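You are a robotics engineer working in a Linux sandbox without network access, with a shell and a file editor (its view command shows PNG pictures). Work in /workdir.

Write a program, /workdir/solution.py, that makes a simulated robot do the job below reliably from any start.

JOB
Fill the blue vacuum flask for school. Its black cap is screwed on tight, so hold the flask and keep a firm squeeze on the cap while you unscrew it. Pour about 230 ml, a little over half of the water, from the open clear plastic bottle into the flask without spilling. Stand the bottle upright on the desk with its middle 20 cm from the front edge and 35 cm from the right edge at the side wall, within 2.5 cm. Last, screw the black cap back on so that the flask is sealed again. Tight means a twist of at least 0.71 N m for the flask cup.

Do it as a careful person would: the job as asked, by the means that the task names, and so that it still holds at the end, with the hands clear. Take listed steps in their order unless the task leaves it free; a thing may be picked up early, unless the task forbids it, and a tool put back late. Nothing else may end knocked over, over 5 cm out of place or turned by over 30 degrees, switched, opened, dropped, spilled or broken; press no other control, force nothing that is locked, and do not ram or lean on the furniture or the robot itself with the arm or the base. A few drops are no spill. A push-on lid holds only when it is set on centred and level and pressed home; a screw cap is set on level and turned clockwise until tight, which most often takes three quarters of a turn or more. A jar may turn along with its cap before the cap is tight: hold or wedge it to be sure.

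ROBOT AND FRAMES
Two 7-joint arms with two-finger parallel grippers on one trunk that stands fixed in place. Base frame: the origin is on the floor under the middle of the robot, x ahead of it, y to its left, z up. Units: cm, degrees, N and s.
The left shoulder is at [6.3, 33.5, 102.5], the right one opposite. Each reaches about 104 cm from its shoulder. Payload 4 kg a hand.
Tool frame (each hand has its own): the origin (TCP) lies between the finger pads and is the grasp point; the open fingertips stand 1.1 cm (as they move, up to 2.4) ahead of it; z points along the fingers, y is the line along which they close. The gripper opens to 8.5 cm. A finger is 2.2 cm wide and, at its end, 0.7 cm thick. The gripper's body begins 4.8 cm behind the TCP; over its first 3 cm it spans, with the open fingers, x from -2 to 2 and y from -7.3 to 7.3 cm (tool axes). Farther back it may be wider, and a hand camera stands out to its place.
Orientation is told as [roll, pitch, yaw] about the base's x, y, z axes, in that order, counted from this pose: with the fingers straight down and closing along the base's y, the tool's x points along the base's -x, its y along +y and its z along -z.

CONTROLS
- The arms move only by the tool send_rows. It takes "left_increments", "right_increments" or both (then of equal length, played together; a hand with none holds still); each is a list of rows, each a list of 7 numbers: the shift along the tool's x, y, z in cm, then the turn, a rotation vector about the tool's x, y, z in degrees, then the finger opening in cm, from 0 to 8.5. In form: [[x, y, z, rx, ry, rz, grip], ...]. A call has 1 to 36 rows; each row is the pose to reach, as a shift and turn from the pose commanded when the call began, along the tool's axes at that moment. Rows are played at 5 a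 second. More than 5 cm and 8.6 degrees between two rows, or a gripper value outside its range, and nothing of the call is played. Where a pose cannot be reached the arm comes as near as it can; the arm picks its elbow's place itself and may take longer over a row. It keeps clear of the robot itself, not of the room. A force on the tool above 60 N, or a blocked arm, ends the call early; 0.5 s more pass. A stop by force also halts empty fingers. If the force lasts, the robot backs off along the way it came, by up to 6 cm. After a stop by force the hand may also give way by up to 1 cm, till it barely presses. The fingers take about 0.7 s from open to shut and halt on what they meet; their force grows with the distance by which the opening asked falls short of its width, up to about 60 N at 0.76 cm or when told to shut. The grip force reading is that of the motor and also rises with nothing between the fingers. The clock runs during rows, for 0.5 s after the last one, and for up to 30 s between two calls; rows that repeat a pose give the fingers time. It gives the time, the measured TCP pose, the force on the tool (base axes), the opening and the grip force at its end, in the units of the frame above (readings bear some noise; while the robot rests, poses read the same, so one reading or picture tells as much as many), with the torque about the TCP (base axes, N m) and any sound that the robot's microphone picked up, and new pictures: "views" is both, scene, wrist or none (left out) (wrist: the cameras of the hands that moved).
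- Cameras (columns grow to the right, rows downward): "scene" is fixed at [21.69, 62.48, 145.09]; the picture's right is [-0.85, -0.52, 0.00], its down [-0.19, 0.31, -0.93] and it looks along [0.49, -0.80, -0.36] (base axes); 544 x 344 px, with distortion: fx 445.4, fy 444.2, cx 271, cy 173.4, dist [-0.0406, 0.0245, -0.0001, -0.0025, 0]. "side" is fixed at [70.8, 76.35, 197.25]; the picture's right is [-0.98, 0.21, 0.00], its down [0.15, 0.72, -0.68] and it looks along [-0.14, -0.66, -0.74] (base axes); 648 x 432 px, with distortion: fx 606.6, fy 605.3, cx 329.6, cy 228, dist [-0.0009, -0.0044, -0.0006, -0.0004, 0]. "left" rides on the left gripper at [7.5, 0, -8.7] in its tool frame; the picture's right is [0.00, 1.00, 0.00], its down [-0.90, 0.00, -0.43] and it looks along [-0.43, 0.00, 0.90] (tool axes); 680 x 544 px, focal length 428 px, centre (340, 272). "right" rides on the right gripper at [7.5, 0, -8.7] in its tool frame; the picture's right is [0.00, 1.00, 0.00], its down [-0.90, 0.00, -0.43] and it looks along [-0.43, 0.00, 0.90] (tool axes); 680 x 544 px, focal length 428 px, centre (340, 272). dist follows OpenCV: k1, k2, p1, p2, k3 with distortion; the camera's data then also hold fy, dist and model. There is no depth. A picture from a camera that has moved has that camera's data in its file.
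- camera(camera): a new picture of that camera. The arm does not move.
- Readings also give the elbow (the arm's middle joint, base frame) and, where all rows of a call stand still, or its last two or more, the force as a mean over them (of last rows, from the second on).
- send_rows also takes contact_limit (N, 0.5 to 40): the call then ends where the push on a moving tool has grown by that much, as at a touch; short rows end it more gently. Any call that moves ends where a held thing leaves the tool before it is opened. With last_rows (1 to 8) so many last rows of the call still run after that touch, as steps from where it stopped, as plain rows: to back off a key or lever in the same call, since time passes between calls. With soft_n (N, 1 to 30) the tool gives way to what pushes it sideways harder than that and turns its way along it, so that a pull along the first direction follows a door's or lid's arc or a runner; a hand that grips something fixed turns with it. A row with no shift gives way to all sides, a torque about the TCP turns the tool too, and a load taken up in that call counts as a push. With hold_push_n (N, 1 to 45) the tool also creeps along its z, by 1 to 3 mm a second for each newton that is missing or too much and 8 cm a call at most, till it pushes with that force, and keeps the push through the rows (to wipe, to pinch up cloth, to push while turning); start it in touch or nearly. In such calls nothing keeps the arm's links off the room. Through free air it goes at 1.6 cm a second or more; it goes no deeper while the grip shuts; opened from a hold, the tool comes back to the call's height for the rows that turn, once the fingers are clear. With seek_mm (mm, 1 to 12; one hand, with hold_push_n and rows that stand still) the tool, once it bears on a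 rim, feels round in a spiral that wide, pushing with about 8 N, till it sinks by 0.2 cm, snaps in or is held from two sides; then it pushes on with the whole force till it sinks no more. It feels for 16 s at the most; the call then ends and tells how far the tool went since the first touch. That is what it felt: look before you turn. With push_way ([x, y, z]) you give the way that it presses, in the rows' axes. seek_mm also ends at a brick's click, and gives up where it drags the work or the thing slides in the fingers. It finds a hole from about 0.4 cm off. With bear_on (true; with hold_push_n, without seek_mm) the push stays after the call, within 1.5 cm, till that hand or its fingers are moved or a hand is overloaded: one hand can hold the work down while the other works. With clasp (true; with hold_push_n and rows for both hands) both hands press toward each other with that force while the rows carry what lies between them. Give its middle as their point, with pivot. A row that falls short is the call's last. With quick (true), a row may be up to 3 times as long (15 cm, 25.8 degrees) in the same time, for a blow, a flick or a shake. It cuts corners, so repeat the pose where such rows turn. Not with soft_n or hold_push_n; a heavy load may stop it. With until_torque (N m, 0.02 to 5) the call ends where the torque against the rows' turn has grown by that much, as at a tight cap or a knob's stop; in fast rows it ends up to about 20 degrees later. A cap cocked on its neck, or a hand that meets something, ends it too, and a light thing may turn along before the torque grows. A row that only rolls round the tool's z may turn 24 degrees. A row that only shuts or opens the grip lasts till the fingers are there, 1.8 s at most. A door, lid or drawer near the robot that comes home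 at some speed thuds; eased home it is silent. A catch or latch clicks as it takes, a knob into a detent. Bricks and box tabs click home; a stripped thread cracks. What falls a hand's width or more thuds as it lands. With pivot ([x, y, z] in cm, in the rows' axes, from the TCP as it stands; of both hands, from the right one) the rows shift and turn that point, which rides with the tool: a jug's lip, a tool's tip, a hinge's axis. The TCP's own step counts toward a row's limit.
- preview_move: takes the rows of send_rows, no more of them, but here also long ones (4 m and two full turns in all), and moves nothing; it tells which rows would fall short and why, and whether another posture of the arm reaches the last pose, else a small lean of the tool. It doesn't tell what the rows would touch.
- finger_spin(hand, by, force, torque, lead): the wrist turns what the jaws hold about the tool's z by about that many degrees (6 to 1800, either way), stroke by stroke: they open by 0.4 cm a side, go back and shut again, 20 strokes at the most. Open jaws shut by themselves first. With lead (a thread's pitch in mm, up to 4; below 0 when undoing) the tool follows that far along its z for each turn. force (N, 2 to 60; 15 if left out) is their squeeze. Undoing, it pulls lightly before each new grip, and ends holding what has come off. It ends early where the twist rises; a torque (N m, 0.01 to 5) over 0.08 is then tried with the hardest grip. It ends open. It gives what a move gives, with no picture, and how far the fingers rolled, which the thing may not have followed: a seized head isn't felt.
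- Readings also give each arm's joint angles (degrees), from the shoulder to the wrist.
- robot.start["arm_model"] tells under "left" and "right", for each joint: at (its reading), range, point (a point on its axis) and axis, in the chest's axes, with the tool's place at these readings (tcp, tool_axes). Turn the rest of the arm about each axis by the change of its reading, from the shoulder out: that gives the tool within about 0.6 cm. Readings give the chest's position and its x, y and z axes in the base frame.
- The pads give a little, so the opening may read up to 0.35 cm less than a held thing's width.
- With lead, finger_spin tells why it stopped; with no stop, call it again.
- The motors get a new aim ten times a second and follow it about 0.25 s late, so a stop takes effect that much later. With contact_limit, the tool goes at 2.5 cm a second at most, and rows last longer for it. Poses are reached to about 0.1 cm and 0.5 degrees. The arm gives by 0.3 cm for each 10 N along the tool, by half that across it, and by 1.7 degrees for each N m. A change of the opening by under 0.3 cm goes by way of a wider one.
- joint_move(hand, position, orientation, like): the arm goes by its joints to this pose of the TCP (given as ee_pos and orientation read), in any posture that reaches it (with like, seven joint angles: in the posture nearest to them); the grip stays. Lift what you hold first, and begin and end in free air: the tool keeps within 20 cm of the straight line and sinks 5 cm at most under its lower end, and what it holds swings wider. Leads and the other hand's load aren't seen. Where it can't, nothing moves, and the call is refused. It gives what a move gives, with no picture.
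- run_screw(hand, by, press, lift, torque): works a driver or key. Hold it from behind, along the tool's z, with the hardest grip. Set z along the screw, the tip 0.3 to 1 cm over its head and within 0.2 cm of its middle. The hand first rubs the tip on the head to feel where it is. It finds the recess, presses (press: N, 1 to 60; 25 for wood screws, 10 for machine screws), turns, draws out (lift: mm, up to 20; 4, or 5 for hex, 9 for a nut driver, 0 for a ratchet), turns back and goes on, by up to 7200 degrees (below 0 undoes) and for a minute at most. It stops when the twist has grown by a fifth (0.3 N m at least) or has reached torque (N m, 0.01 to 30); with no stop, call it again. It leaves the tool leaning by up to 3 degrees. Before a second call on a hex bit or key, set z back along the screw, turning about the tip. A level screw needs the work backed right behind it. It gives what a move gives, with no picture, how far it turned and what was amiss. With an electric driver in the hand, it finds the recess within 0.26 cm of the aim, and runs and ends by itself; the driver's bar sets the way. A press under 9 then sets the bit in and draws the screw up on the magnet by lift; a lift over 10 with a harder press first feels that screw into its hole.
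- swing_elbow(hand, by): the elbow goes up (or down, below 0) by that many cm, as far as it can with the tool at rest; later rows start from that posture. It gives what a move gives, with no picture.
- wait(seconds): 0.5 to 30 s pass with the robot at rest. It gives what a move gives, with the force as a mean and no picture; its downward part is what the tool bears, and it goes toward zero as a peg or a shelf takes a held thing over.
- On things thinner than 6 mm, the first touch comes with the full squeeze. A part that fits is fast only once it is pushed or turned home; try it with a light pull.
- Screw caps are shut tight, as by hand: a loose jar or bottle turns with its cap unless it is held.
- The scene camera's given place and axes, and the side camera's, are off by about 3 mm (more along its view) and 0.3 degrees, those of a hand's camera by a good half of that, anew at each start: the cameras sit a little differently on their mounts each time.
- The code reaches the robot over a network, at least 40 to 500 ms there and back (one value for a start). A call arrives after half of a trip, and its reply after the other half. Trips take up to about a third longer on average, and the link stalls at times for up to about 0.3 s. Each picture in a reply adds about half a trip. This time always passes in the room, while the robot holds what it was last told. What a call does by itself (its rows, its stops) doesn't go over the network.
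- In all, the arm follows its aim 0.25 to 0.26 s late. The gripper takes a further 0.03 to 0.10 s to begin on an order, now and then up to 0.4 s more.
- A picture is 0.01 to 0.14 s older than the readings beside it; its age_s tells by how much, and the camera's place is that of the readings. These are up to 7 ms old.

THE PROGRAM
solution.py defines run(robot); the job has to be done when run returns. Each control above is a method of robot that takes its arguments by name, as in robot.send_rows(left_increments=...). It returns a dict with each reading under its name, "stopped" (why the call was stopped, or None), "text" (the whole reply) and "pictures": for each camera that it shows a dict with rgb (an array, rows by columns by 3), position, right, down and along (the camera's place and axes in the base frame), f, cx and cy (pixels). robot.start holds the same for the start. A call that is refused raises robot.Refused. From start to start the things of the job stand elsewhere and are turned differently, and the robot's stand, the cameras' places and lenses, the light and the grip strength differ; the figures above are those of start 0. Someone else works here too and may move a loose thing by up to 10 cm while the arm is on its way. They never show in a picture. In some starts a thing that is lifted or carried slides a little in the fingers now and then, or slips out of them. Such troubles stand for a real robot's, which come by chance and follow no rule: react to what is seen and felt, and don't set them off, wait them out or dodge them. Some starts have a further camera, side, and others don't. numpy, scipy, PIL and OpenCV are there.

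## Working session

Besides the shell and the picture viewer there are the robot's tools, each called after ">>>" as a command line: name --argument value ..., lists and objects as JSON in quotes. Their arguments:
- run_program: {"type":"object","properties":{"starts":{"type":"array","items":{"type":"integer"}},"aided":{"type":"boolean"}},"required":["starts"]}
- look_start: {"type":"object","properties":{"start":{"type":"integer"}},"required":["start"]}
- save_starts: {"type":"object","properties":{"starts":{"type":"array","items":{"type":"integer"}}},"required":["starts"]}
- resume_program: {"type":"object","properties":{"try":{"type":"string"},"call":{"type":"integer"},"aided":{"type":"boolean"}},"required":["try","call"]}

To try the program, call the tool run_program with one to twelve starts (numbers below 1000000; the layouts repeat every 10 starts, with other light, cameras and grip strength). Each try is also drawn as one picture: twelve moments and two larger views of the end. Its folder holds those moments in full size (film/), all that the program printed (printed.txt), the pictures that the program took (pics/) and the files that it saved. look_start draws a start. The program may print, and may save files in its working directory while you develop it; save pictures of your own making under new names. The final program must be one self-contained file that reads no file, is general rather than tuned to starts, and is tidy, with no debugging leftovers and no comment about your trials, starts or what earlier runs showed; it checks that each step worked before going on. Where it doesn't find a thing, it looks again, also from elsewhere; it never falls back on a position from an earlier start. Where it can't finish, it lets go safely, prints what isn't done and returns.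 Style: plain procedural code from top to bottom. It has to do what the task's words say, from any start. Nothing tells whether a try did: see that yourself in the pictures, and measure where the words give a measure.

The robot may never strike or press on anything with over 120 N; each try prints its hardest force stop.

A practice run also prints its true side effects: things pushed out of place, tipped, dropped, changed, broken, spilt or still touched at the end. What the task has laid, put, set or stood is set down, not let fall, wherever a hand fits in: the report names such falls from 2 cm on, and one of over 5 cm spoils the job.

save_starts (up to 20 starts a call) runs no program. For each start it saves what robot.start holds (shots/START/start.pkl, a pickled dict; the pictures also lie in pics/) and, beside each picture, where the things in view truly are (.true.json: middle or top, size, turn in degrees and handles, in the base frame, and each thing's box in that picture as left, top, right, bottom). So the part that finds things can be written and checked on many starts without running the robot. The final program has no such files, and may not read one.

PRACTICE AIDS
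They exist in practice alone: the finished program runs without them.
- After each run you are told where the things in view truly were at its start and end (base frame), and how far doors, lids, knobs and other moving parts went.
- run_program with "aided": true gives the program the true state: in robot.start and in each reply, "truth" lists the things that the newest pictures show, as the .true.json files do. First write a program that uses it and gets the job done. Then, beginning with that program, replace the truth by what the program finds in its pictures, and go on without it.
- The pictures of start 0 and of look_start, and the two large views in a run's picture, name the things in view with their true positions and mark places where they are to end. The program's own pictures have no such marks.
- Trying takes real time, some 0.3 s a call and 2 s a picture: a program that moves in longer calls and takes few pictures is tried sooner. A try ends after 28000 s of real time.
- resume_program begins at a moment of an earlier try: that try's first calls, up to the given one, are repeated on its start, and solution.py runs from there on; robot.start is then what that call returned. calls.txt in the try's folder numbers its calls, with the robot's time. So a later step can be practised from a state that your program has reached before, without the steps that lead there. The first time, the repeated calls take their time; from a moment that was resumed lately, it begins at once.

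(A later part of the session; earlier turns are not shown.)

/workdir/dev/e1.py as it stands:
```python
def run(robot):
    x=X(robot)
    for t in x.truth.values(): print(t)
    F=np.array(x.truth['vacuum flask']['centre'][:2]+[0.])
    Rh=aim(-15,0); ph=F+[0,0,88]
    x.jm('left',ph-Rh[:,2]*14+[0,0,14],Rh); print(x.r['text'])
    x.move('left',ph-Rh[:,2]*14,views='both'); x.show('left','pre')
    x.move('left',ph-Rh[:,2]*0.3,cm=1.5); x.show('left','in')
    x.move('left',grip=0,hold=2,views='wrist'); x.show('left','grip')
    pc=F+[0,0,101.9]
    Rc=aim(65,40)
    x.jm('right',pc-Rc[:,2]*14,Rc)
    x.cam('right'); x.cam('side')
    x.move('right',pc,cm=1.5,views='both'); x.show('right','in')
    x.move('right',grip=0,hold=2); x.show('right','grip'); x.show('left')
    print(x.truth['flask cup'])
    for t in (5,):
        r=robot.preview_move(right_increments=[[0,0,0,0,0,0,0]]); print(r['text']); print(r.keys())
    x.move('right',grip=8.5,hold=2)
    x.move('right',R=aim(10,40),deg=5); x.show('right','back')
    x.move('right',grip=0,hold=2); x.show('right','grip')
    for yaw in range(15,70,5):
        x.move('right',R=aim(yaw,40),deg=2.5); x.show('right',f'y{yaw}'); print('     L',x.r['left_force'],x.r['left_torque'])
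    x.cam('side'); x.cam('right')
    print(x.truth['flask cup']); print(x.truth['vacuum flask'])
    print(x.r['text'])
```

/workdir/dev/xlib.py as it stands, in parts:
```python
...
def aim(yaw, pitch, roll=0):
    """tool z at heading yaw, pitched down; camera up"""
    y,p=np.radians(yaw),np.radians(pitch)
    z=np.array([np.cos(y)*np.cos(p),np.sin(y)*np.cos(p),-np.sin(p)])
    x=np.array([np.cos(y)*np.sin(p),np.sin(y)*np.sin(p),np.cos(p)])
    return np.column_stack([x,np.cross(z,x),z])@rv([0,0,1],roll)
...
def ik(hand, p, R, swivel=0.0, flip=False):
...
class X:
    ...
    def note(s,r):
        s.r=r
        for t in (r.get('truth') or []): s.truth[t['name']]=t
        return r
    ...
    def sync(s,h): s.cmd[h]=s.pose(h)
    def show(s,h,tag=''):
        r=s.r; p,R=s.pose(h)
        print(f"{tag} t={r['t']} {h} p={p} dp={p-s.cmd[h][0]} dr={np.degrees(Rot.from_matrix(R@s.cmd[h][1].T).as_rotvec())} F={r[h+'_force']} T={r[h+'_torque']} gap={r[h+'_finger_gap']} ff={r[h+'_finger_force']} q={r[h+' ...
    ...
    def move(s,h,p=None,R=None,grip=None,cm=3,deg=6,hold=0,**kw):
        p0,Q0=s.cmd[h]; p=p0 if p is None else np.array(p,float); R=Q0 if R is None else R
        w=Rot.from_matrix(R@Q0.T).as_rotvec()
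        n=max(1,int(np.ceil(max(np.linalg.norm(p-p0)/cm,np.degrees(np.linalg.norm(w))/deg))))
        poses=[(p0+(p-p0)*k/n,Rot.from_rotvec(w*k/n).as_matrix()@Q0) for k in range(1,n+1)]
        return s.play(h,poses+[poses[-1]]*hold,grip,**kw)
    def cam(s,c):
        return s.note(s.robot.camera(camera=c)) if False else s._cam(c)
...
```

```bash
cd /workdir; sed -i 's/Rh=aim(-15,0); ph=F+\[0,0,88\]/Rh=aim(-40,8); ph=F+[0,0,88]/; s/ph-Rh\[:,2\]\*14/ph-Rh[:,2]*9/g' dev/e1.py; cat dev/xlib.py dev/e1.py > solution.py; python3 - <<'E'
import sys; sys.path.insert(0,'dev')
from xlib import *
F=np.array([71.3,16,0]); Rh=aim(-40,8); ph=F+[0,0,88]
for p in (ph-Rh[:,2]*9+[0,0,14],ph-Rh[:,2]*9,ph): print(ik('left',p,Rh))
pc=F+[0,0,101.9]
for y in (10,40,65): print(ik('right',pc,aim(y,40)))
E
```

```text
[-13.54  35.44   0.   122.95  58.1  -69.75 -18.41]
[-13.54  57.68   0.   121.56  53.63 -81.55  -0.62]
[ -3.69  60.38   0.   109.9   45.08 -75.05  -6.93]
[ 46.93  47.97  -0.    58.46  46.07  39.73 -64.4 ]
[ 35.61  42.99  -0.    68.45 -10.41  18.93  12.69]
[ 26.46  48.45   0.    57.48 -46.45  41.19  65.49]
```

>>> run_program --starts '[8]' --aided true

```text
start 8: the program ran to its end; ended at 50 s after 26 calls; force stops 0; side effects: flask is still touched; flask/cap is still touched; picture: runs/004_start8/film.png
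truly, at the start (base frame, cm): vacuum flask middle [71.3, 16.0, 90.6], turned -122.0 degrees; water bottle middle [63.5, -16.7, 88.6], turned 144.0 degrees; desk front strip top [65.5, 19.0, 78.0], turned -90.0 degrees; flask cup middle [71.3, 16.0, 101.2], turned -122.0 degrees
truly, at the end (base frame, cm): vacuum flask middle [71.4, 16.1, 90.7], turned -117.0 degrees; water bottle middle [63.5, -16.7, 88.6], turned 144.0 degrees; flask cup middle [71.3, 16.1, 101.3], turned -66.0 degrees; backpack zip pull middle [90.4, 17.1, 85.8], turned to 24.9 degrees (shut 0.0, open 175.0); mug middle [65.5, 32.7, 82.7], turned -90.0 degrees; backpack zip slider middle [90.7, 15.5, 84.7], turned -78.0 degrees; document case lid middle [103.8, 22.7, 81.7], turned to -0.0 degrees (shut 0.0, open 175.0); green exercise book cover middle [103.5, 22.7, 79.5], turned to -0.0 degrees (shut 0.0, open 180.0); A4 writing pad middle [103.9, 22.7, 80.5], turned -83.0 degrees; clear document case middle [103.9, 22.7, 80.7], turned -83.0 degrees; backpack middle [106.2, 24.7, 81.0]; lid middle [61.0, -25.0, 78.6], turned -90.0 degrees
truly, parts that move: backpack zip pull turns from 0 (shut) to 175 (open) degrees: 24.9 at the start, 24.9 to 24.9 on the way, 24.9 at the end; document case lid turns from 0 (shut) to 175 (open) degrees: -0 at the start, -0 to -0 on the way, -0 at the end; green exercise book cover turns from 0 (shut) to 180 (open) degrees: -0 at the start, -0 to -0 on the way, -0 at the end
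1, -0.09, 0.63]
y40 t=42.2 right p=[ 71.3   16.01 101.98] dp=[0.   0.01 0.08] dr=[ 0.11 -0.04 -0.62] F=[-0.5, 2.8, 2.8] T=[-0.06, -0.02, -0.27] gap=7.23 ff=47.8 q=[45.5, 43.5, 19.5, 68.9, -41.4, 22.8, 33.9] stop=None
     L [2.2, -1.1, 0.2] [0.12, -0.05, 0.29]
y45 t=43.6 right p=[ 71.28  16.   101.99] dp=[-0.02  0.    0.09] dr=[ 0.03 -0.12 -0.28] F=[-0.5, 1.4, 2.8] T=[0.06, 0.06, -0.11] gap=7.23 ff=47.8 q=[39.8, 43.4, 12.4, 68.1, -42.5, 24.3, 42.3] stop=None
     L [2.8, -0.9, 0.4] [0.07, -0.1, 0.14]
y50 t=44.8 right p=[ 71.27  15.99 101.99] dp=[-0.03 -0.01  0.09] dr=[ 0.04 -0.11  0.12] F=[0.8, 0.7, 2.6] T=[-0.04, -0.01, -0.01] gap=7.23 ff=48.1 q=[34.7, 44.0, 6.6, 66.4, -43.4, 27.1, 49.7] stop=None
     L [2.0, 0.0, 0.8] [0.15, -0.04, 0.05]
y55 t=46.0 right p=[ 71.26  15.99 102.  ] dp=[-0.04 -0.01  0.1 ] dr=[ 0.01 -0.16 -0.25] F=[1.2, 1.0, 2.2] T=[-0.05, 0.02, -0.06] gap=7.23 ff=48.4 q=[31.0, 44.9, 2.6, 64.4, -43.8, 30.4, 55.2] stop=None
     L [1.5, 0.3, 1.0] [0.15, -0.08, 0.07]
y60 t=47.3 right p=[ 71.28  15.98 102.01] dp=[-0.02 -0.02  0.11] dr=[ 0.02 -0.16 -0.25] F=[1.1, 1.8, 3.5] T=[-0.03, 0.03, -0.05] gap=7.23 ff=47.9 q=[27.8, 46.5, -0.5, 61.3, -43.8, 34.9, 60.1] stop=None
     L [1.8, -0.1, 0.8] [0.18, -0.02, 0.08]
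y65 t=48.7 right p=[ 71.27  15.99 102.01] dp=[-0.03 -0.01  0.11] dr=[ 0.01 -0.22 -0.33] F=[1.2, 1.4, 3.5] T=[-0.15, -0.05, 0.06] gap=7.23 ff=48.5 q=[25.3, 48.3, -2.8, 57.7, -43.5, 39.9, 64.0] stop=None
     L [2.2, -1.2, 0.7] [0.08, -0.22, -0.02]
{'name': 'flask cup', 'centre': [71.3, 16.1, 101.3], 'size': [7.4, 7.2, 6.6], 'yaw': -66.0, 'tilt': 0, 'foot_top_z': [97.9, 104.6]}
{'name': 'vacuum flask', 'centre': [71.4, 16.1, 90.7], 'size': [7.6, 7.6, 25.3], 'yaw': -117.0, 'tilt': 0, 'foot_top_z': [78.0, 103.3]}
t: 48.7
left_ee_pos: [71.19, 16.26, 88.18]
left_orientation: [-2.7, 82.0, 137.5]
left_force: [2.2, -1.2, 0.7]
left_torque: [0.08, -0.22, -0.02]
left_finger_gap: 7.28
left_finger_force: 44.8
left_joint angles: [-7.2, 60.3, -4.3, 110.1, 46.1, -72.6, -4.0]
left_elbow: [42.05, 38.27, 123.28]
right_ee_pos: [71.27, 15.99, 102.01]
right_orientation: [0.3, 50.1, -115.1]
right_force: [1.2, 1.4, 3.5]
right_torque: [-0.15, -0.05, 0.06]
right_finger_gap: 7.23
right_finger_force: 48.5
right_joint angles: [25.3, 48.3, -2.8, 57.7, -43.5, 39.9, 64.0]
right_elbow: [34.55, -20.17, 130.64]
right joints allow a turn about the tool's z of: [250.0, -160.0]
chest position: [0.01, -0.0, 102.47]
chest axes: [[1.0, 0.0, 0.0], [0.0, 1.0, 0.0], [0.0, 0.0, 1.0]]
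```

```bash
cd /workdir/runs/004_start8; ls . pics film; cat calls.txt | cut -c1-200 | head -12; sed -n 5,62p printed.txt | cut -c1-260
```

```text
.:
calls.txt
film
film.png
pics
printed.txt
solution.py

film:
00_0s.png
01_11s.png
02_11s.png
03_13s.png
04_22s.png
05_26s.png
06_26s.png
07_33s.png
08_39s.png
09_45s.png
10_45s.png
11_50s.png

pics:
000_left.json
000_left.png
000_right.json
000_right.png
000_scene.json
000_scene.png
000_side.json
000_side.png
003_left.json
003_left.png
003_scene.json
003_scene.png
005_left.json
005_left.png
008_right.json
008_right.png
009_side.json
009_side.png
010_right.json
010_right.png
010_scene.json
010_scene.png
030_side.json
030_side.png
031_right.json
031_right.png
1 10.9 s joint_move
2 12.7 s send_rows
3 15.1 s send_rows
4 16.9 s send_rows
5 21.9 s joint_move
6 22.2 s camera
7 22.6 s camera
8 25.6 s send_rows
9 27.8 s send_rows
10 28.1 s preview_move
11 29.8 s send_rows
12 32.8 s send_rows
like [-13.54  35.44   0.   122.95  58.1  -69.75 -18.41]
jm t=10.9 left p=[ 64.43  21.7  103.22] dp=[-0.04 -0.03 -0.03] dr=[ 0.11 -0.09  0.19] F=[-0.3, 0.2, 1.0] T=[0.01, -0.02, 0.02] gap=8.54 ff=0.0 q=[-15.4, 35.5, -2.4, 123.0, 58.0, -68.6, -17.4] stop=None
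t: 10.9
left_ee_pos: [64.43, 21.7, 103.22]
left_orientation: [-1.0, 82.0, 139.2]
left_force: [-0.3, 0.2, 1.0]
left_torque: [0.01, -0.02, 0.02]
left_finger_gap: 8.54
left_finger_force: 0.0
left_joint angles: [-15.4, 35.5, -2.4, 123.0, 58.0, -68.6, -17.4]
left_elbow: [29.37, 40.03, 136.86]
right_ee_pos: [36.26, -9.98, 124.4]
right_orientation: [0.0, 0.0, 0.0]
right_force: [0.1, -1.0, -0.3]
right_torque: [-0.05, -0.04, 0.0]
right_finger_gap: 8.5
right_finger_force: 0.1
right_joint angles: [35.4, 12.2, -2.5, 55.9, 0.6, 111.9, 142.4]
right_elbow: [13.83, -28.13, 143.74]
chest position: [0.01, -0.0, 102.47]
chest axes: [[1.0, 0.0, 0.0], [0.0, 1.0, 0.0], [0.0, 0.0, 1.0]]
pre t=12.7 left p=[64.54 21.69 89.19] dp=[ 0.07 -0.04 -0.06] dr=[ 0.07 -0.19  0.09] F=[-0.8, -0.5, -0.2] T=[-0.02, -0.01, 0.01] gap=8.54 ff=0.1 q=[-14.6, 57.9, -1.4, 121.4, 53.7, -80.7, 0.3] stop=None
in t=15.1 left p=[71.19 16.24 88.14] dp=[0.12 0.05 0.1 ] dr=[ 0.1  -0.08  0.09] F=[1.1, -0.6, 0.0] T=[0.01, -0.02, -0.01] gap=8.54 ff=0.0 q=[-7.1, 60.4, -4.3, 110.0, 46.2, -72.6, -4.3] stop=None
grip t=16.9 left p=[71.11 16.24 88.16] dp=[0.04 0.05 0.12] dr=[ 0.04 -0.17 -0.01] F=[-0.4, -0.9, 0.4] T=[0.0, 0.0, -0.02] gap=7.32 ff=48.6 q=[-7.2, 60.4, -4.3, 110.1, 46.3, -72.7, -4.2] stop=None
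like [ 19.32  33.27  -0.    69.42 -47.09  48.45  68.86]
jm t=21.9 right p=[ 66.73   6.25 110.87] dp=[-0.04 -0.03 -0.03] dr=[0.03 0.06 0.08] F=[-0.5, 0.3, 0.5] T=[0.01, 0.0, 0.01] gap=8.5 ff=0.0 q=[18.6, 33.3, -1.0, 69.4, -46.5, 48.3, 68.7] stop=None
in t=25.6 right p=[ 71.3   16.   101.92] dp=[0.   0.   0.02] dr=[ 0.  -0.   0.1] F=[-0.5, -1.1, -0.3] T=[-0.03, -0.03, 0.01] gap=8.5 ff=0.0 q=[25.9, 48.6, -1.0, 57.2, -45.3, 41.2, 65.0] stop=None
grip t=27.8 right p=[ 71.33  15.86 101.99] dp=[ 0.03 -0.14  0.09] dr=[ 0.09 -0.04  0.1 ] F=[-1.2, -1.0, 2.2] T=[-0.22, 0.02, -0.01] gap=7.33 ff=48.6 q=[25.7, 48.4, -1.2, 57.5, -45.5, 41.0, 65.3] stop=None
 t=27.8 left p=[71.12 16.26 88.16] dp=[0.05 0.07 0.12] dr=[ 0.15 -0.13 -0.01] F=[-0.6, 0.1, 0.6] T=[0.07, 0.22, 0.05] gap=7.32 ff=47.8 q=[-7.2, 60.4, -4.3, 110.1, 46.3, -72.7, -4.2] stop=None
{'name': 'flask cup', 'centre': [71.4, 16.0, 101.2], 'size': [7.4, 7.2, 6.6], 'yaw': -121.0, 'tilt': 0, 'foot_top_z': [97.9, 104.5]}
every row is in reach
dict_keys(['stopped', 'text', 'every row is in reach', 'truth', 'pictures'])
back t=32.8 right p=[ 71.35  15.98 101.94] dp=[ 0.05 -0.02  0.04] dr=[ 0.09  0.22 -0.15] F=[0.3, 0.3, 0.5] T=[0.0, 0.0, 0.0] gap=8.52 ff=0.1 q=[69.9, 57.0, 60.4, 59.5, -32.8, 37.0, -18.9] stop=None
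grip t=34.6 right p=[ 71.32  15.98 101.94] dp=[ 0.02 -0.02  0.04] dr=[-0.02  0.1  -0.1 ] F=[0.4, -0.6, 2.3] T=[-0.05, -0.13, -0.06] gap=7.23 ff=47.7 q=[70.0, 57.0, 60.5, 59.5, -32.7, 36.9, -18.9] stop=None
y15 t=35.8 right p=[ 71.27  15.97 101.95] dp=[-0.03 -0.03  0.05] dr=[ 0.01  0.21 -1.72] F=[-0.5, 1.2, 1.2] T=[-0.07, 0.02, -0.85] gap=7.23 ff=48.1 q=[68.8, 54.8, 56.8, 62.0, -33.4, 33.7, -13.3] stop=None
     L [0.6, -2.0, 0.7] [-0.02, -0.05, 0.8]
y20 t=37.2 right p=[ 71.25  16.01 101.95] dp=[-0.05  0.01  0.05] dr=[-0.    0.21 -1.92] F=[-0.8, 2.6, 1.0] T=[-0.09, -0.04, -1.19] gap=7.23 ff=47.8 q=[66.3, 51.9, 51.0, 64.7, -34.4, 29.7, -5.3] stop=None
     L [0.5, -4.0, -0.7] [0.12, 0.13, 1.1]
y25 t=38.6 right p=[ 71.28  15.98 101.96] dp=[-0.02 -0.02  0.06] dr=[ 0.24  0.1  -2.19] F=[-0.1, 2.0, -0.6] T=[-0.02, 0.03, -1.26] gap=7.23 ff=47.6 q=[63.2, 49.3, 45.4, 66.9, -37.3, 26.6, 4.3] stop=None
     L [-0.3, -3.4, 0.1] [0.19, -0.03, 1.22]
y30 t=39.8 right p=[ 71.31  15.96 101.97] dp=[ 0.01 -0.04  0.07] dr=[ 0.28  0.16 -1.52] F=[-0.2, 2.0, 0.7] T=[-0.03, 0.04, -0.93] gap=7.23 ff=48.4 q=[57.6, 46.4, 36.4, 68.5, -38.8, 23.9, 14.8] stop=None
     L [0.9, -2.5, 0.3] [0.17, -0.05, 0.97]
y35 t=41.0 right p=[ 71.27  15.98 101.98] dp=[-0.03 -0.02  0.08] dr=[ 0.16 -0.01 -1.05] F=[-0.2, 2.4, 1.9] T=[0.09, 0.15, -0.58] gap=7.23 ff=48.2 q=[51.8, 44.4, 27.8, 69.3, -40.1, 22.4, 24.6] stop=None
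     L [1.2, -2.2, 0.0] [0.01, -0.09, 0.63]
y40 t=42.2 right p=[ 71.3   16.01 101.98] dp=[0.   0.01 0.08] dr=[ 0.11 -0.04 -0.62] F=[-0.5, 2.8, 2.8] T=[-0.06, -0.02, -0.27] gap=7.23 ff=47.8 q=[45.5, 43.5, 19.5, 68.9, -41.4, 22.8, 33.9] stop=None
     L [2.2, -1.1, 0.2] [0.12, -0.05, 0.29]
y45 t=43.6 right p=[ 71.28  16.   101.99] dp=[-0.02  0.    0.09] dr=[ 0.03 -0.12 -0.28] F=[-0.5, 1.4, 2.8] T=[0.06, 0.06, -0.11] gap=7.23 ff=47.8 q=[39.8, 43.4, 12.4, 68.1, -42.5, 24.3, 42.3] stop=None
     L [2.8, -0.9, 0.4] [0.07, -0.1, 0.14]
y50 t=44.8 right p=[ 71.27  15.99 101.99] dp=[-0.03 -0.01  0.09] dr=[ 0.04 -0.11  0.12] F=[0.8, 0.7, 2.6] T=[-0.04, -0.01, -0.01] gap=7.23 ff=48.1 q=[34.7, 44.0, 6.6, 66.4, -43.4, 27.1, 49.7] stop=None
     L [2.0, 0.0, 0.8] [0.15, -0.04, 0.05]
y55 t=46.0 right p=[ 71.26  15.99 102.  ] dp=[-0.04 -0.01  0.1 ] dr=[ 0.01 -0.16 -0.25] F=[1.2, 1.0, 2.2] T=[-0.05, 0.02, -0.06] gap=7.23 ff=48.4 q=[31.0, 44.9, 2.6, 64.4, -43.8, 30.4, 55.2] stop=None
     L [1.5, 0.3, 1.0] [0.15, -0.08, 0.07]
y60 t=47.3 right p=[ 71.28  15.98 102.01] dp=[-0.02 -0.02  0.11] dr=[ 0.02 -0.16 -0.25] F=[1.1, 1.8, 3.5] T=[-0.03, 0.03, -0.05] gap=7.23 ff=47.9 q=[27.8, 46.5, -0.5, 61.3, -43.8, 34.9, 60.1] stop=None
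     L [1.8, -0.1, 0.8] [0.18, -0.02, 0.08]
y65 t=48.7 right p=[ 71.27  15.99 102.01] dp=[-0.03 -0.01  0.11] dr=[ 0.01 -0.22 -0.33] F=[1.2, 1.4, 3.5] T=[-0.15, -0.05, 0.06] gap=7.23 ff=48.5 q=[25.3, 48.3, -2.8, 57.7, -43.5, 39.9, 64.0] stop=None
     L [2.2, -1.2, 0.7] [0.08, -0.22, -0.02]
{'name': 'flask cup', 'centre': [71.3, 16.1, 101.3], 'size': [7.4, 7.2, 6.6], 'yaw': -66.0, 'tilt': 0, 'foot_top_z': [97.9, 104.6]}
{'name': 'vacuum flask', 'centre': [71.4, 16.1, 90.7], 'size': [7.6, 7.6, 25.3], 'yaw': -117.0, 'tilt': 0, 'foot_top_z': [78.0, 103.3]}
```

View /workdir/runs/004_start8/film.png

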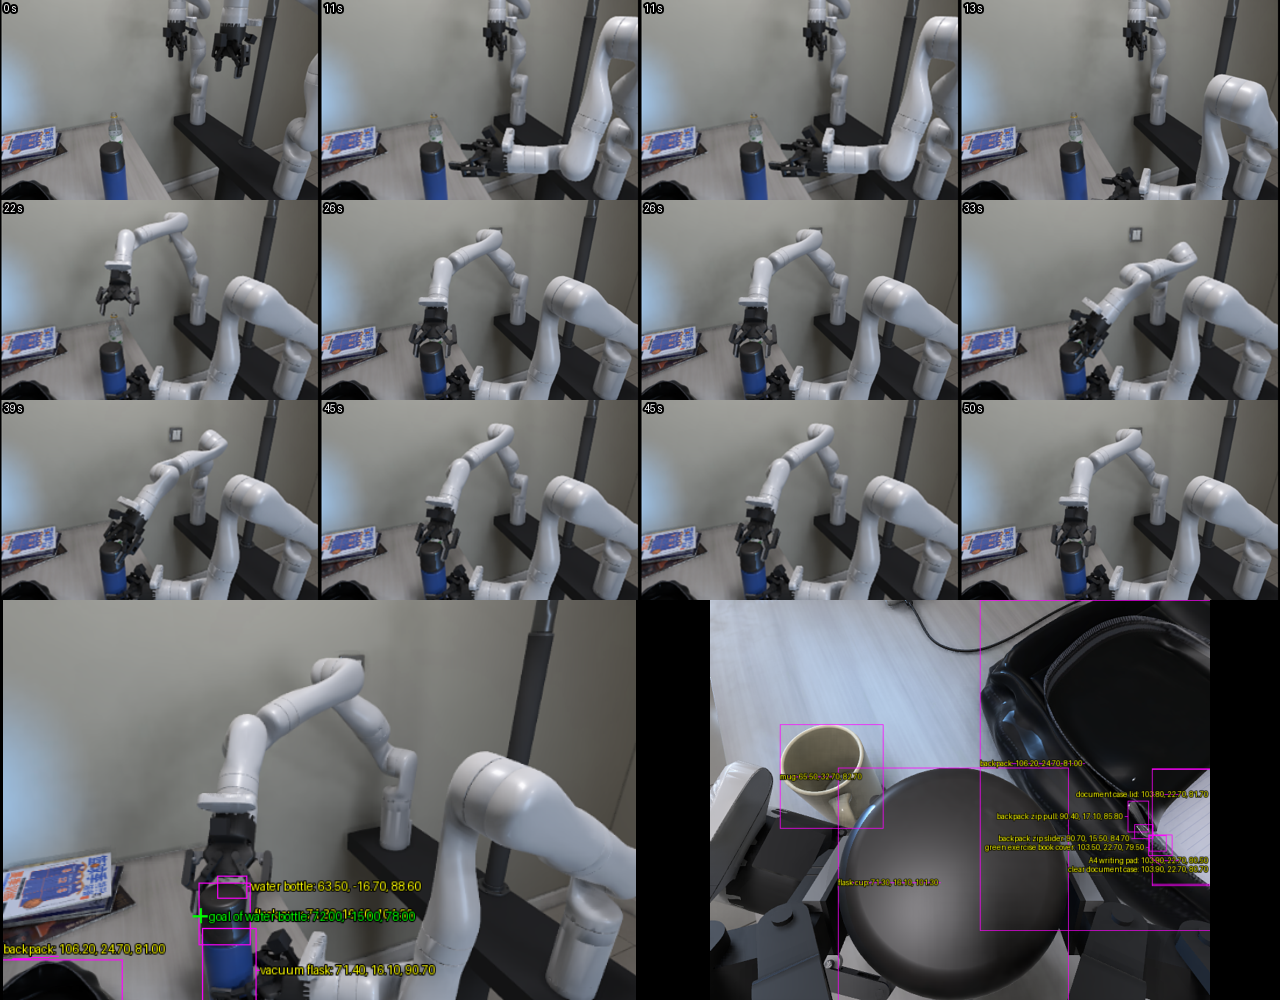

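```bash
cd /workdir; cat > dev/e2.py <<'E'
def run(robot):
    x=X(robot)
    F=np.array([71.3,16,0]); pc=F+[0,0,101.95]
    x.cmd['right']=(pc,aim(65,40))
    total=55
    for k in range(16):
        x.move('right',pc+[0,0,1.2],cm=0.3,contact_limit=6); x.show('right',f'pull {total}')
        if not x.r['stopped']: break
        print(x.r['text'].split('left_ee')[0])
        x.move('right',pc)
        x.move('right',grip=8.5,hold=2)
        x.move('right',pc,aim(15,40),deg=5)
        x.move('right',grip=0,hold=2)
        x.move('right',pc+[0,0,0.05],aim(75,40),deg=4); x.show('right','turned'); total+=60
        pc=pc+[0,0,0.05]
        if k%3==0: x.cam('right'); print(x.truth['flask cup'])
    x.move('right',pc+[0,0,8],cm=0.5,contact_limit=6,views='both'); x.show('right','up')
    print(x.r['text'])
    r=x.note(robot.wait(seconds=5)); print(r['text'])
    x.move('right',pc+[-6,-12,10],views='both'); x.cam('side')
    print(x.truth['flask cup']); print(x.truth['vacuum flask'])
E
cat dev/xlib.py dev/e2.py > solution.py
```

```text
(no output)
```

>>> resume_program --try "004_start8" --call 26 --aided true

```text
start 8: the program ran to its end; ended at 188 s after 62 calls; force stops 0; side effects: flask was pushed out of place; flask is still touched; flask/cap is still touched; picture: runs/005_start8/film.png
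truly, at the start (base frame, cm): vacuum flask middle [71.3, 16.0, 90.6], turned -122.0 degrees; water bottle middle [63.5, -16.7, 88.6], turned 144.0 degrees; desk front strip top [65.5, 19.0, 78.0], turned -90.0 degrees; flask cup middle [71.3, 16.0, 101.2], turned -122.0 degrees
truly, at the end (base frame, cm): vacuum flask middle [67.7, 9.4, 95.2], turned -128.0 degrees; water bottle middle [63.5, -16.7, 88.6], turned 144.0 degrees; desk front strip top [65.5, 19.0, 78.0], turned -90.0 degrees; flask cup middle [66.7, 5.4, 105.3], turned -157.0 degrees; backpack zip pull middle [90.4, 17.1, 85.8], turned to 24.9 degrees (shut 0.0, open 175.0); backpack zip slider middle [90.7, 15.5, 84.7], turned -78.0 degrees; mug middle [65.5, 32.7, 82.7], turned -90.0 degrees; lid middle [61.0, -25.0, 78.6], turned -90.0 degrees; document case lid middle [103.8, 22.7, 81.7], turned to -0.0 degrees (shut 0.0, open 175.0); green exercise book cover middle [103.5, 22.7, 79.5], turned to -0.0 degrees (shut 0.0, open 180.0); A4 writing pad middle [103.9, 22.7, 80.5], turned -83.0 degrees; clear document case middle [103.9, 22.7, 80.7], turned -83.0 degrees; backpack middle [106.2, 24.7, 81.0]
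truly, parts that move: backpack zip pull turns from 0 (shut) to 175 (open) degrees: 24.9 at the start, 24.9 to 24.9 on the way, 24.9 at the end; document case lid turns from 0 (shut) to 175 (open) degrees: -0 at the start, -0 to -0 on the way, -0 at the end; green exercise book cover turns from 0 (shut) to 180 (open) degrees: -0 at the start, -0 to -0 on the way, -0 at the end
595 t=176.9 right p=[ 71.35  15.97 103.25] dp=[ 0.05 -0.03 -0.35] dr=[0.02 0.06 0.08] F=[-3.7, -0.8, -2.1] T=[-0.14, 0.02, -0.06] gap=7.54 ff=48.1 q=[18.6, 54.0, -14.9, 45.0, -32.2, 51.9, 64.6] stop=None
up t=178.4 right p=[ 71.36  15.96 103.54] dp=[0. 0. 0.] dr=[0. 0. 0.] F=[-0.5, -1.6, -3.2] T=[-0.05, 0.02, -0.06] gap=7.54 ff=47.9 q=[18.8, 53.9, -14.7, 44.5, -31.8, 52.4, 64.0] stop=stopped in row 3 (right hand): the force on the tool changed by as much as was asked; the commanded pose now lies on the row's line, as far along as the tool got
t: 178.4
left_ee_pos: [72.0, 15.8, 90.79]
left_orientation: [-0.2, 81.4, 139.9]
left_force: [-1.2, 1.4, -0.7]
left_torque: [-0.16, 0.04, 0.08]
left_finger_gap: 7.23
left_finger_force: 45.3
left_joint angles: [-7.1, 56.4, -5.4, 109.6, 46.4, -68.3, -7.0]
left_elbow: [40.69, 37.75, 125.78]
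right_ee_pos: [71.36, 15.96, 103.54]
right_orientation: [0.1, 49.8, -104.9]
right_force: [-0.5, -1.6, -3.2]
right_torque: [-0.05, 0.02, -0.06]
right_finger_gap: 7.54
right_finger_force: 47.9
right_joint angles: [18.8, 53.9, -14.7, 44.5, -31.8, 52.4, 64.0]
right_elbow: [38.24, -22.55, 127.54]
right joints allow a turn about the tool's z of: [250.0, -130.0]
chest position: [0.02, -0.0, 102.47]
chest axes: [[1.0, 0.0, -0.0001], [0.0, 1.0, 0.0], [0.0001, 0.0, 1.0]]
stopped in row 3 (right hand): the force on the tool changed by as much as was asked; the commanded pose now lies on the row's line, as far along as the tool got
t: 184.5
left_ee_pos: [71.98, 15.82, 90.77]
left_orientation: [1.2, 81.3, 141.4]
left_force: [1.2, 1.8, -1.7]
left_mean force: [0.72, 1.84, -1.72]
left_torque: [-0.08, 0.22, 0.06]
left_finger_gap: 7.23
left_finger_force: 45.4
left_joint angles: [-7.2, 56.4, -5.4, 109.7, 46.4, -68.3, -7.2]
left_elbow: [40.69, 37.75, 125.78]
right_ee_pos: [71.4, 16.03, 103.5]
right_orientation: [0.1, 50.2, -104.9]
right_force: [-1.7, -1.9, -2.0]
right_mean force: [-0.78, -1.86, -2.15]
right_torque: [-0.16, -0.01, -0.07]
right_finger_gap: 7.54
right_finger_force: 47.3
right_joint angles: [18.6, 54.0, -15.1, 44.9, -32.1, 51.9, 64.5]
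right_elbow: [38.19, -22.62, 127.55]
chest position: [0.02, -0.0, 102.47]
chest axes: [[1.0, 0.0, -0.0001], [0.0, 1.0, 0.0], [0.0001, 0.0, 1.0]]
{'name': 'flask cup', 'centre': [66.7, 5.4, 105.3], 'size': [7.4, 7.2, 6.6], 'yaw': -157.0, 'tilt': 22, 'foot_top_z': [100.3, 110.3]}
{'name': 'vacuum flask', 'centre': [67.7, 9.4, 95.2], 'size': [7.6, 7.6, 25.3], 'yaw': -128.0, 'tilt': 22, 'foot_top_z': [81.6, 108.8]}
```

```bash
cd /workdir/runs/005_start8; grep -E "^(pull|turned|\{)" printed.txt | cut -c1-175; grep -v -E "^(pull|turned|\{|left|right|chest|t:)" printed.txt | cut -c1-200 | sort | uniq -c; ls pics
```

```text
pull 55 t=50.7 right p=[ 71.34  16.08 102.03] dp=[0. 0. 0.] dr=[0. 0. 0.] F=[-0.6, 0.2, -3.5] T=[-0.05, 0.01, 0.06] gap=7.22 ff=48.2 q=[25.3, 48.6, -2.6, 56.9, -43.5, 40.8, 63
turned t=62.2 right p=[ 71.27  15.89 102.12] dp=[-0.03 -0.11  0.12] dr=[ 0.27 -0.14 -0.28] F=[-0.4, 1.2, 3.1] T=[-0.2, -0.07, -0.09] gap=7.27 ff=48.3 q=[21.0, 53.2, -7.4, 47.9
{'name': 'flask cup', 'centre': [71.3, 16.1, 101.3], 'size': [7.4, 7.2, 6.6], 'yaw': -7.0, 'tilt': 0, 'foot_top_z': [98.0, 104.6]}
pull 115 t=64.6 right p=[ 71.34  15.94 102.34] dp=[0. 0. 0.] dr=[0. 0. 0.] F=[0.9, 0.2, -2.6] T=[0.11, 0.04, 0.07] gap=7.27 ff=48.8 q=[21.0, 53.4, -7.4, 47.1, -40.8, 51.9, 69.
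turned t=76.4 right p=[ 71.28  15.95 102.17] dp=[-0.02 -0.05  0.12] dr=[-0.23 -0.07  0.15] F=[-0.7, 0.3, 1.7] T=[0.06, 0.06, -0.05] gap=7.25 ff=48.6 q=[20.7, 53.6, -8.5, 46.7,
pull 175 t=78.3 right p=[ 71.28  15.91 102.48] dp=[0. 0. 0.] dr=[0. 0. 0.] F=[-0.3, -0.6, -2.0] T=[-0.08, -0.04, -0.03] gap=7.25 ff=48.2 q=[20.8, 53.5, -8.4, 46.3, -38.9, 52.4
turned t=90.4 right p=[ 71.25  15.99 102.24] dp=[-0.05 -0.01  0.14] dr=[-0.48  0.13 -0.1 ] F=[-0.3, -1.2, 1.8] T=[-0.56, 0.05, -0.1] gap=7.35 ff=47.9 q=[20.7, 53.7, -9.1, 46.2
pull 235 t=92.2 right p=[ 71.25  15.91 102.56] dp=[0. 0. 0.] dr=[0. 0. 0.] F=[0.3, -1.7, -2.1] T=[-0.11, 0.07, 0.08] gap=7.35 ff=48.5 q=[20.6, 53.6, -9.1, 46.0, -37.7, 52.6, 6
turned t=104.0 right p=[ 71.27  16.18 102.11] dp=[-0.03  0.18 -0.04] dr=[ 0.1  -0.03 -0.1 ] F=[-1.5, -0.8, 1.8] T=[-0.36, 0.08, -0.09] gap=7.31 ff=48.6 q=[19.9, 53.9, -11.0, 4
{'name': 'flask cup', 'centre': [71.3, 16.2, 102.1], 'size': [7.4, 7.2, 6.6], 'yaw': 172.0, 'tilt': 1, 'foot_top_z': [98.7, 105.5]}
pull 295 t=106.3 right p=[ 71.28  16.15 102.54] dp=[0. 0. 0.] dr=[0. 0. 0.] F=[-1.0, -2.0, -3.6] T=[-0.17, 0.15, 0.06] gap=7.31 ff=48.1 q=[19.9, 53.7, -11.1, 46.6, -36.9, 51.2
turned t=118.5 right p=[ 71.26  16.02 102.09] dp=[-0.04  0.02 -0.11] dr=[-0.02  0.67  0.16] F=[-2.4, -1.0, 3.3] T=[-0.26, 0.11, -0.08] gap=7.41 ff=48.6 q=[19.6, 54.4, -11.8, 4
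pull 355 t=120.5 right p=[ 71.36  15.9  102.48] dp=[0. 0. 0.] dr=[0. 0. 0.] F=[-0.6, -0.1, -2.2] T=[-0.34, 0.01, -0.09] gap=7.41 ff=48.4 q=[19.4, 54.2, -11.9, 45.5, -35.9, 52.
turned t=132.4 right p=[ 71.15  16.   102.32] dp=[-0.15  0.    0.07] dr=[ 0.03  0.12 -0.05] F=[-2.3, 0.3, 2.0] T=[-0.16, 0.18, -0.08] gap=7.35 ff=48.2 q=[19.1, 53.9, -13.4, 46
pull 415 t=134.3 right p=[ 71.23  15.99 102.69] dp=[0. 0. 0.] dr=[0. 0. 0.] F=[-1.2, -1.7, -2.7] T=[-0.04, 0.09, -0.07] gap=7.35 ff=47.7 q=[19.0, 53.8, -13.4, 46.3, -34.3, 51.
turned t=146.1 right p=[ 71.2   16.08 102.49] dp=[-0.1   0.08  0.19] dr=[-0.44 -0.08 -0.03] F=[-2.7, -1.2, 3.8] T=[-0.37, 0.31, -0.09] gap=7.27 ff=48.1 q=[19.3, 53.9, -13.5, 4
{'name': 'flask cup', 'centre': [71.2, 16.3, 102.8], 'size': [7.4, 7.2, 6.6], 'yaw': -155.0, 'tilt': 3, 'foot_top_z': [99.2, 106.3]}
pull 475 t=149.1 right p=[ 71.27  16.01 102.9 ] dp=[0. 0. 0.] dr=[0. 0. 0.] F=[-1.2, 0.1, -3.0] T=[-0.2, 0.2, 0.07] gap=7.27 ff=47.7 q=[19.2, 53.8, -13.5, 45.5, -33.2, 51.7, 6
turned t=161.2 right p=[ 71.23  16.13 102.76] dp=[-0.07  0.13  0.41] dr=[ 0.6  -0.09 -0.12] F=[-3.3, -0.1, 3.5] T=[-0.12, 0.22, -0.07] gap=7.44 ff=47.0 q=[18.3, 53.9, -15.5, 4
pull 535 t=163.5 right p=[ 71.34  16.06 103.23] dp=[0. 0. 0.] dr=[0. 0. 0.] F=[-0.8, 0.2, -2.4] T=[-0.04, 0.02, -0.08] gap=7.44 ff=47.4 q=[18.4, 53.8, -15.2, 46.0, -32.7, 50.9
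turned t=175.1 right p=[ 71.28  15.97 102.82] dp=[-0.02 -0.03  0.42] dr=[-0.   0.  -0.3] F=[-2.6, -1.4, 4.5] T=[-0.15, 0.2, -0.06] gap=7.54 ff=48.2 q=[18.6, 53.8, -14.9, 46.3,
pull 595 t=176.9 right p=[ 71.35  15.97 103.25] dp=[ 0.05 -0.03 -0.35] dr=[0.02 0.06 0.08] F=[-3.7, -0.8, -2.1] T=[-0.14, 0.02, -0.06] gap=7.54 ff=48.1 q=[18.6, 54.0, -14.9, 4
{'name': 'flask cup', 'centre': [66.7, 5.4, 105.3], 'size': [7.4, 7.2, 6.6], 'yaw': -157.0, 'tilt': 22, 'foot_top_z': [100.3, 110.3]}
{'name': 'vacuum flask', 'centre': [67.7, 9.4, 95.2], 'size': [7.6, 7.6, 25.3], 'yaw': -128.0, 'tilt': 22, 'foot_top_z': [81.6, 108.8]}
      9 
      1 stopped in row 3 (right hand): the force on the tool changed by as much as was asked; the commanded pose now lies on the row's line, as far along as the tool got
      1 up t=178.4 right p=[ 71.36  15.96 103.54] dp=[0. 0. 0.] dr=[0. 0. 0.] F=[-0.5, -1.6, -3.2] T=[-0.05, 0.02, -0.06] gap=7.54 ff=47.9 q=[18.8, 53.9, -14.7, 44.5, -31.8, 52.4, 64.0] stop=stopped in row 3 
034_right.json
034_right.png
044_right.json
044_right.png
069_right.json
069_right.png
093_right.json
093_right.png
110_right.json
110_right.png
110_scene.json
110_scene.png
112_right.json
112_right.png
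112_scene.json
112_scene.png
113_side.json
113_side.png
```

View /workdir/runs/005_start8/film.png

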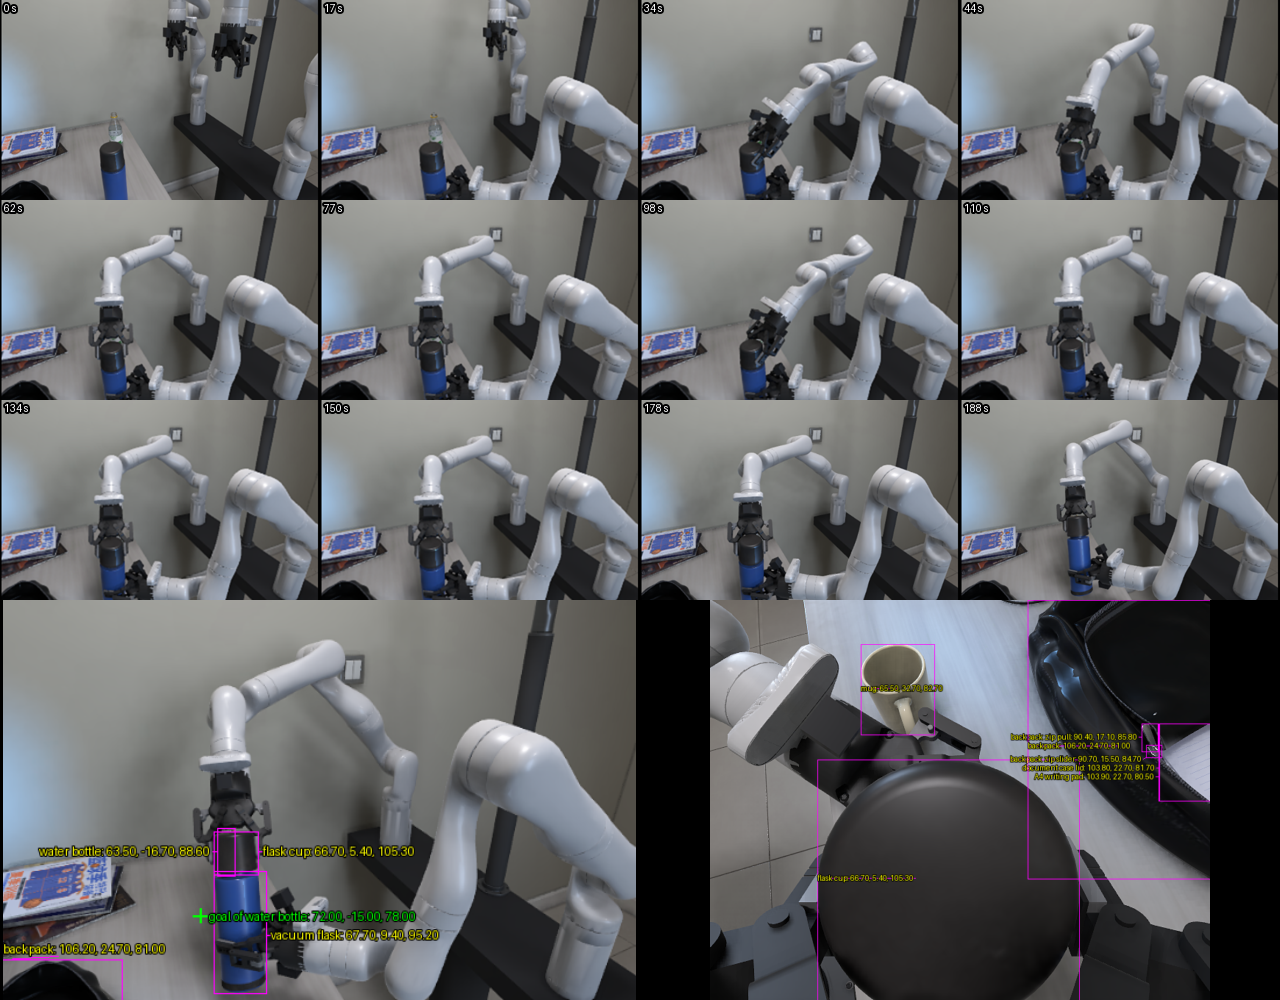

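```bash
cd /workdir; cat > dev/e2.py <<'E'
import time
def play2(x,h,steps,**kw):
    p0,Q0=x.cmd[h]
    rows=[[*map(float,Q0.T@(p-p0)),*map(float,np.degrees(Rot.from_matrix(Q0.T@R).as_rotvec())),float(g)] for p,R,g in steps]
    r=x.note(x.robot.send_rows(**{h+'_increments':rows},**kw)); x.cmd[h]=steps[-1][:2]; x.grip[h]=steps[-1][2]
    if r['stopped']: x.sync(h)
    return r
def run(robot):
    x=X(robot); t0=time.time()
    F=np.array([71.3,16,0]); pc=F+[0,0,101.95]
    x.cmd['right']=(pc,aim(65,40))
    total=55; ya,yb=15,75; y=65
    for k in range(14):
        st=[(pc,aim(y,40),0),(pc,aim(y,40),8.5)]
        st+=[(pc,aim(a,40),8.5) for a in np.linspace(y,ya,9)[1:]]
        st+=[(pc,aim(ya,40),8.5),(pc,aim(ya,40),0)]
        st+=[(pc+[0,0,0.05*i/9],aim(a,40),0) for i,a in enumerate(np.linspace(ya,yb,11)[1:])]
        pc=pc+[0,0,0.05]; y=yb
        st+=[(pc+[0,0,0.5],aim(y,40),0)]*3
        r=play2(x,'right',st); total+=60
        x.show('right',f'pull {total} real {time.time()-t0:.0f}'); print('    ',r.get('right_mean force'),r['left_ee_pos'],r['left_force'],[l for l in r['text'].split('\n') if not l.startswith(('left','right','chest','t:'))])
        if r['right_mean force'][2]>-2.5: break
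    x.cam('right'); print(x.truth['flask cup'],time.time()-t0)
    for dz in (1,2,3,4,5,6.5):
        x.move('right',pc+[0,0,dz],cm=0.5,hold=2); x.show('right',f'up {dz}')
        if x.r['right_force'][2]<-8: return
    x.move('right',pc+[-7,-16,9],aim(66,25),views='both'); x.cam('side')
    r=x.note(robot.wait(seconds=3)); print(r['right_mean force'],time.time()-t0)
    print(x.truth['flask cup']); print(x.truth['vacuum flask'])
E
cat dev/xlib.py dev/e2.py > solution.py
```

```text
(no output)
```

>>> resume_program --try "004_start8" --call 26 --aided true

```text
start 8: the program ran to its end; ended at 107 s after 16 calls; force stops 0; side effects: flask is still touched; flask/cap is still touched; picture: runs/006_start8/film.png
truly, at the start (base frame, cm): vacuum flask middle [71.3, 16.0, 90.6], turned -122.0 degrees; water bottle middle [63.5, -16.7, 88.6], turned 144.0 degrees; desk front strip top [65.5, 19.0, 78.0], turned -90.0 degrees; flask cup middle [71.3, 16.0, 101.2], turned -122.0 degrees
truly, at the end (base frame, cm): vacuum flask middle [71.3, 16.1, 90.7], turned -117.0 degrees; water bottle middle [63.5, -16.7, 88.6], turned 144.0 degrees; flask cup middle [64.5, 0.4, 110.6], turned -77.0 degrees; backpack zip pull middle [90.4, 17.1, 85.8], turned to 24.9 degrees (shut 0.0, open 175.0); mug middle [65.5, 32.7, 82.7], turned -90.0 degrees; backpack zip slider middle [90.7, 15.5, 84.7], turned -78.0 degrees; document case lid middle [103.8, 22.7, 81.7], turned to -0.0 degrees (shut 0.0, open 175.0); green exercise book cover middle [103.5, 22.7, 79.5], turned to -0.0 degrees (shut 0.0, open 180.0); A4 writing pad middle [103.9, 22.7, 80.5], turned -83.0 degrees; clear document case middle [103.9, 22.7, 80.7], turned -83.0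 degrees; backpack middle [106.2, 24.7, 81.0]; lid middle [61.0, -25.0, 78.6], turned -90.0 degrees
truly, parts that move: backpack zip pull turns from 0 (shut) to 175 (open) degrees: 24.9 at the start, 24.9 to 24.9 on the way, 24.9 at the end; document case lid turns from 0 (shut) to 175 (open) degrees: -0 at the start, -0 to -0 on the way, -0 at the end; green exercise book cover turns from 0 (shut) to 180 (open) degrees: -0 at the start, -0 to -0 on the way, -0 at the end
.0 right p=[ 71.34  16.05 102.23] dp=[ 0.04  0.05 -0.42] dr=[-0.1   0.03 -0.1 ] F=[-1.8, 1.2, -6.0] T=[-0.04, -0.12, -0.09] gap=7.32 ff=48.7 q=[24.6, 53.3, 2.4, 46.7, -49.4, 54.9, 71.6] stop=None
     [-0.72, 0.65, -4.83] [71.21, 16.21, 88.28] [1.2, -0.2, 2.5] []
pull 355 real 83 t=83.0 right p=[ 71.35  16.06 102.24] dp=[ 0.05  0.06 -0.46] dr=[-0.05  0.21 -0.17] F=[-1.3, 1.2, -7.9] T=[-0.03, -0.07, -0.08] gap=7.21 ff=48.9 q=[24.9, 53.3, 3.2, 46.6, -50.2, 55.3, 71.7] stop=None
     [-1.02, 0.52, -6.36] [71.19, 16.2, 88.22] [0.9, 0.3, 4.2] []
pull 415 real 98 t=89.9 right p=[ 71.28  15.97 102.68] dp=[-0.02 -0.03 -0.07] dr=[-0.14  0.24 -0.07] F=[-1.0, -0.5, -1.1] T=[0.04, -0.05, -0.03] gap=7.4 ff=48.6 q=[25.3, 53.1, 4.4, 46.3, -50.9, 56.2, 71.5] stop=None
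     [-0.18, 0.17, -0.59] [71.15, 16.22, 88.2] [0.4, -0.9, 3.8] []
{'name': 'flask cup', 'centre': [71.3, 16.0, 102.0], 'size': [7.4, 7.2, 6.6], 'yaw': -69.0, 'tilt': 0, 'foot_top_z': [98.7, 105.4]} 100.15473508834839
up 1 t=91.9 right p=[ 71.38  15.94 103.18] dp=[ 0.08 -0.06 -0.07] dr=[-0.14  0.24 -0.07] F=[-0.2, -0.8, -0.3] T=[0.02, 0.03, -0.01] gap=7.4 ff=48.4 q=[25.2, 53.0, 4.6, 45.4, -50.6, 56.8, 70.8] stop=None
up 2 t=93.5 right p=[ 71.37  15.93 104.22] dp=[ 0.07 -0.07 -0.03] dr=[-0.16  0.18 -0.15] F=[-0.1, -0.3, -1.0] T=[-0.01, -0.01, 0.0] gap=7.4 ff=48.2 q=[25.3, 52.8, 4.9, 44.1, -50.1, 58.0, 69.5] stop=None
up 3 t=95.0 right p=[ 71.29  15.96 105.24] dp=[-0.01 -0.04 -0.01] dr=[-0.16  0.18 -0.15] F=[-0.2, 0.2, 0.3] T=[0.02, -0.01, 0.01] gap=7.4 ff=48.7 q=[25.4, 52.4, 5.2, 43.0, -49.6, 59.0, 68.2] stop=None
up 4 t=96.7 right p=[ 71.28  16.08 106.25] dp=[-0.02  0.08  0.  ] dr=[-0.16  0.18 -0.15] F=[0.0, 0.4, -0.7] T=[-0.03, 0.0, -0.02] gap=7.4 ff=48.0 q=[25.5, 52.3, 5.5, 41.3, -49.1, 60.2, 66.7] stop=None
up 5 t=98.4 right p=[ 71.35  16.05 107.17] dp=[ 0.05  0.05 -0.08] dr=[-0.14  0.24 -0.07] F=[0.0, 1.5, 0.2] T=[0.01, 0.04, -0.01] gap=7.4 ff=48.6 q=[25.5, 52.4, 5.7, 39.5, -48.6, 61.5, 65.4] stop=None
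up 6.5 t=100.2 right p=[ 71.35  16.14 108.64] dp=[ 0.05  0.14 -0.11] dr=[-0.14  0.24 -0.07] F=[-0.2, 0.5, 0.5] T=[0.02, 0.01, 0.01] gap=7.4 ff=48.3 q=[25.6, 52.5, 6.1, 36.6, -47.9, 63.5, 63.1] stop=None
[0.03, 0.16, -0.56] 135.42765998840332
{'name': 'flask cup', 'centre': [64.5, 0.4, 110.6], 'size': [7.4, 7.2, 6.6], 'yaw': -77.0, 'tilt': 15, 'foot_top_z': [106.1, 115.1]}
{'name': 'vacuum flask', 'centre': [71.3, 16.1, 90.7], 'size': [7.6, 7.6, 25.3], 'yaw': -117.0, 'tilt': 0, 'foot_top_z': [78.0, 103.3]}
```

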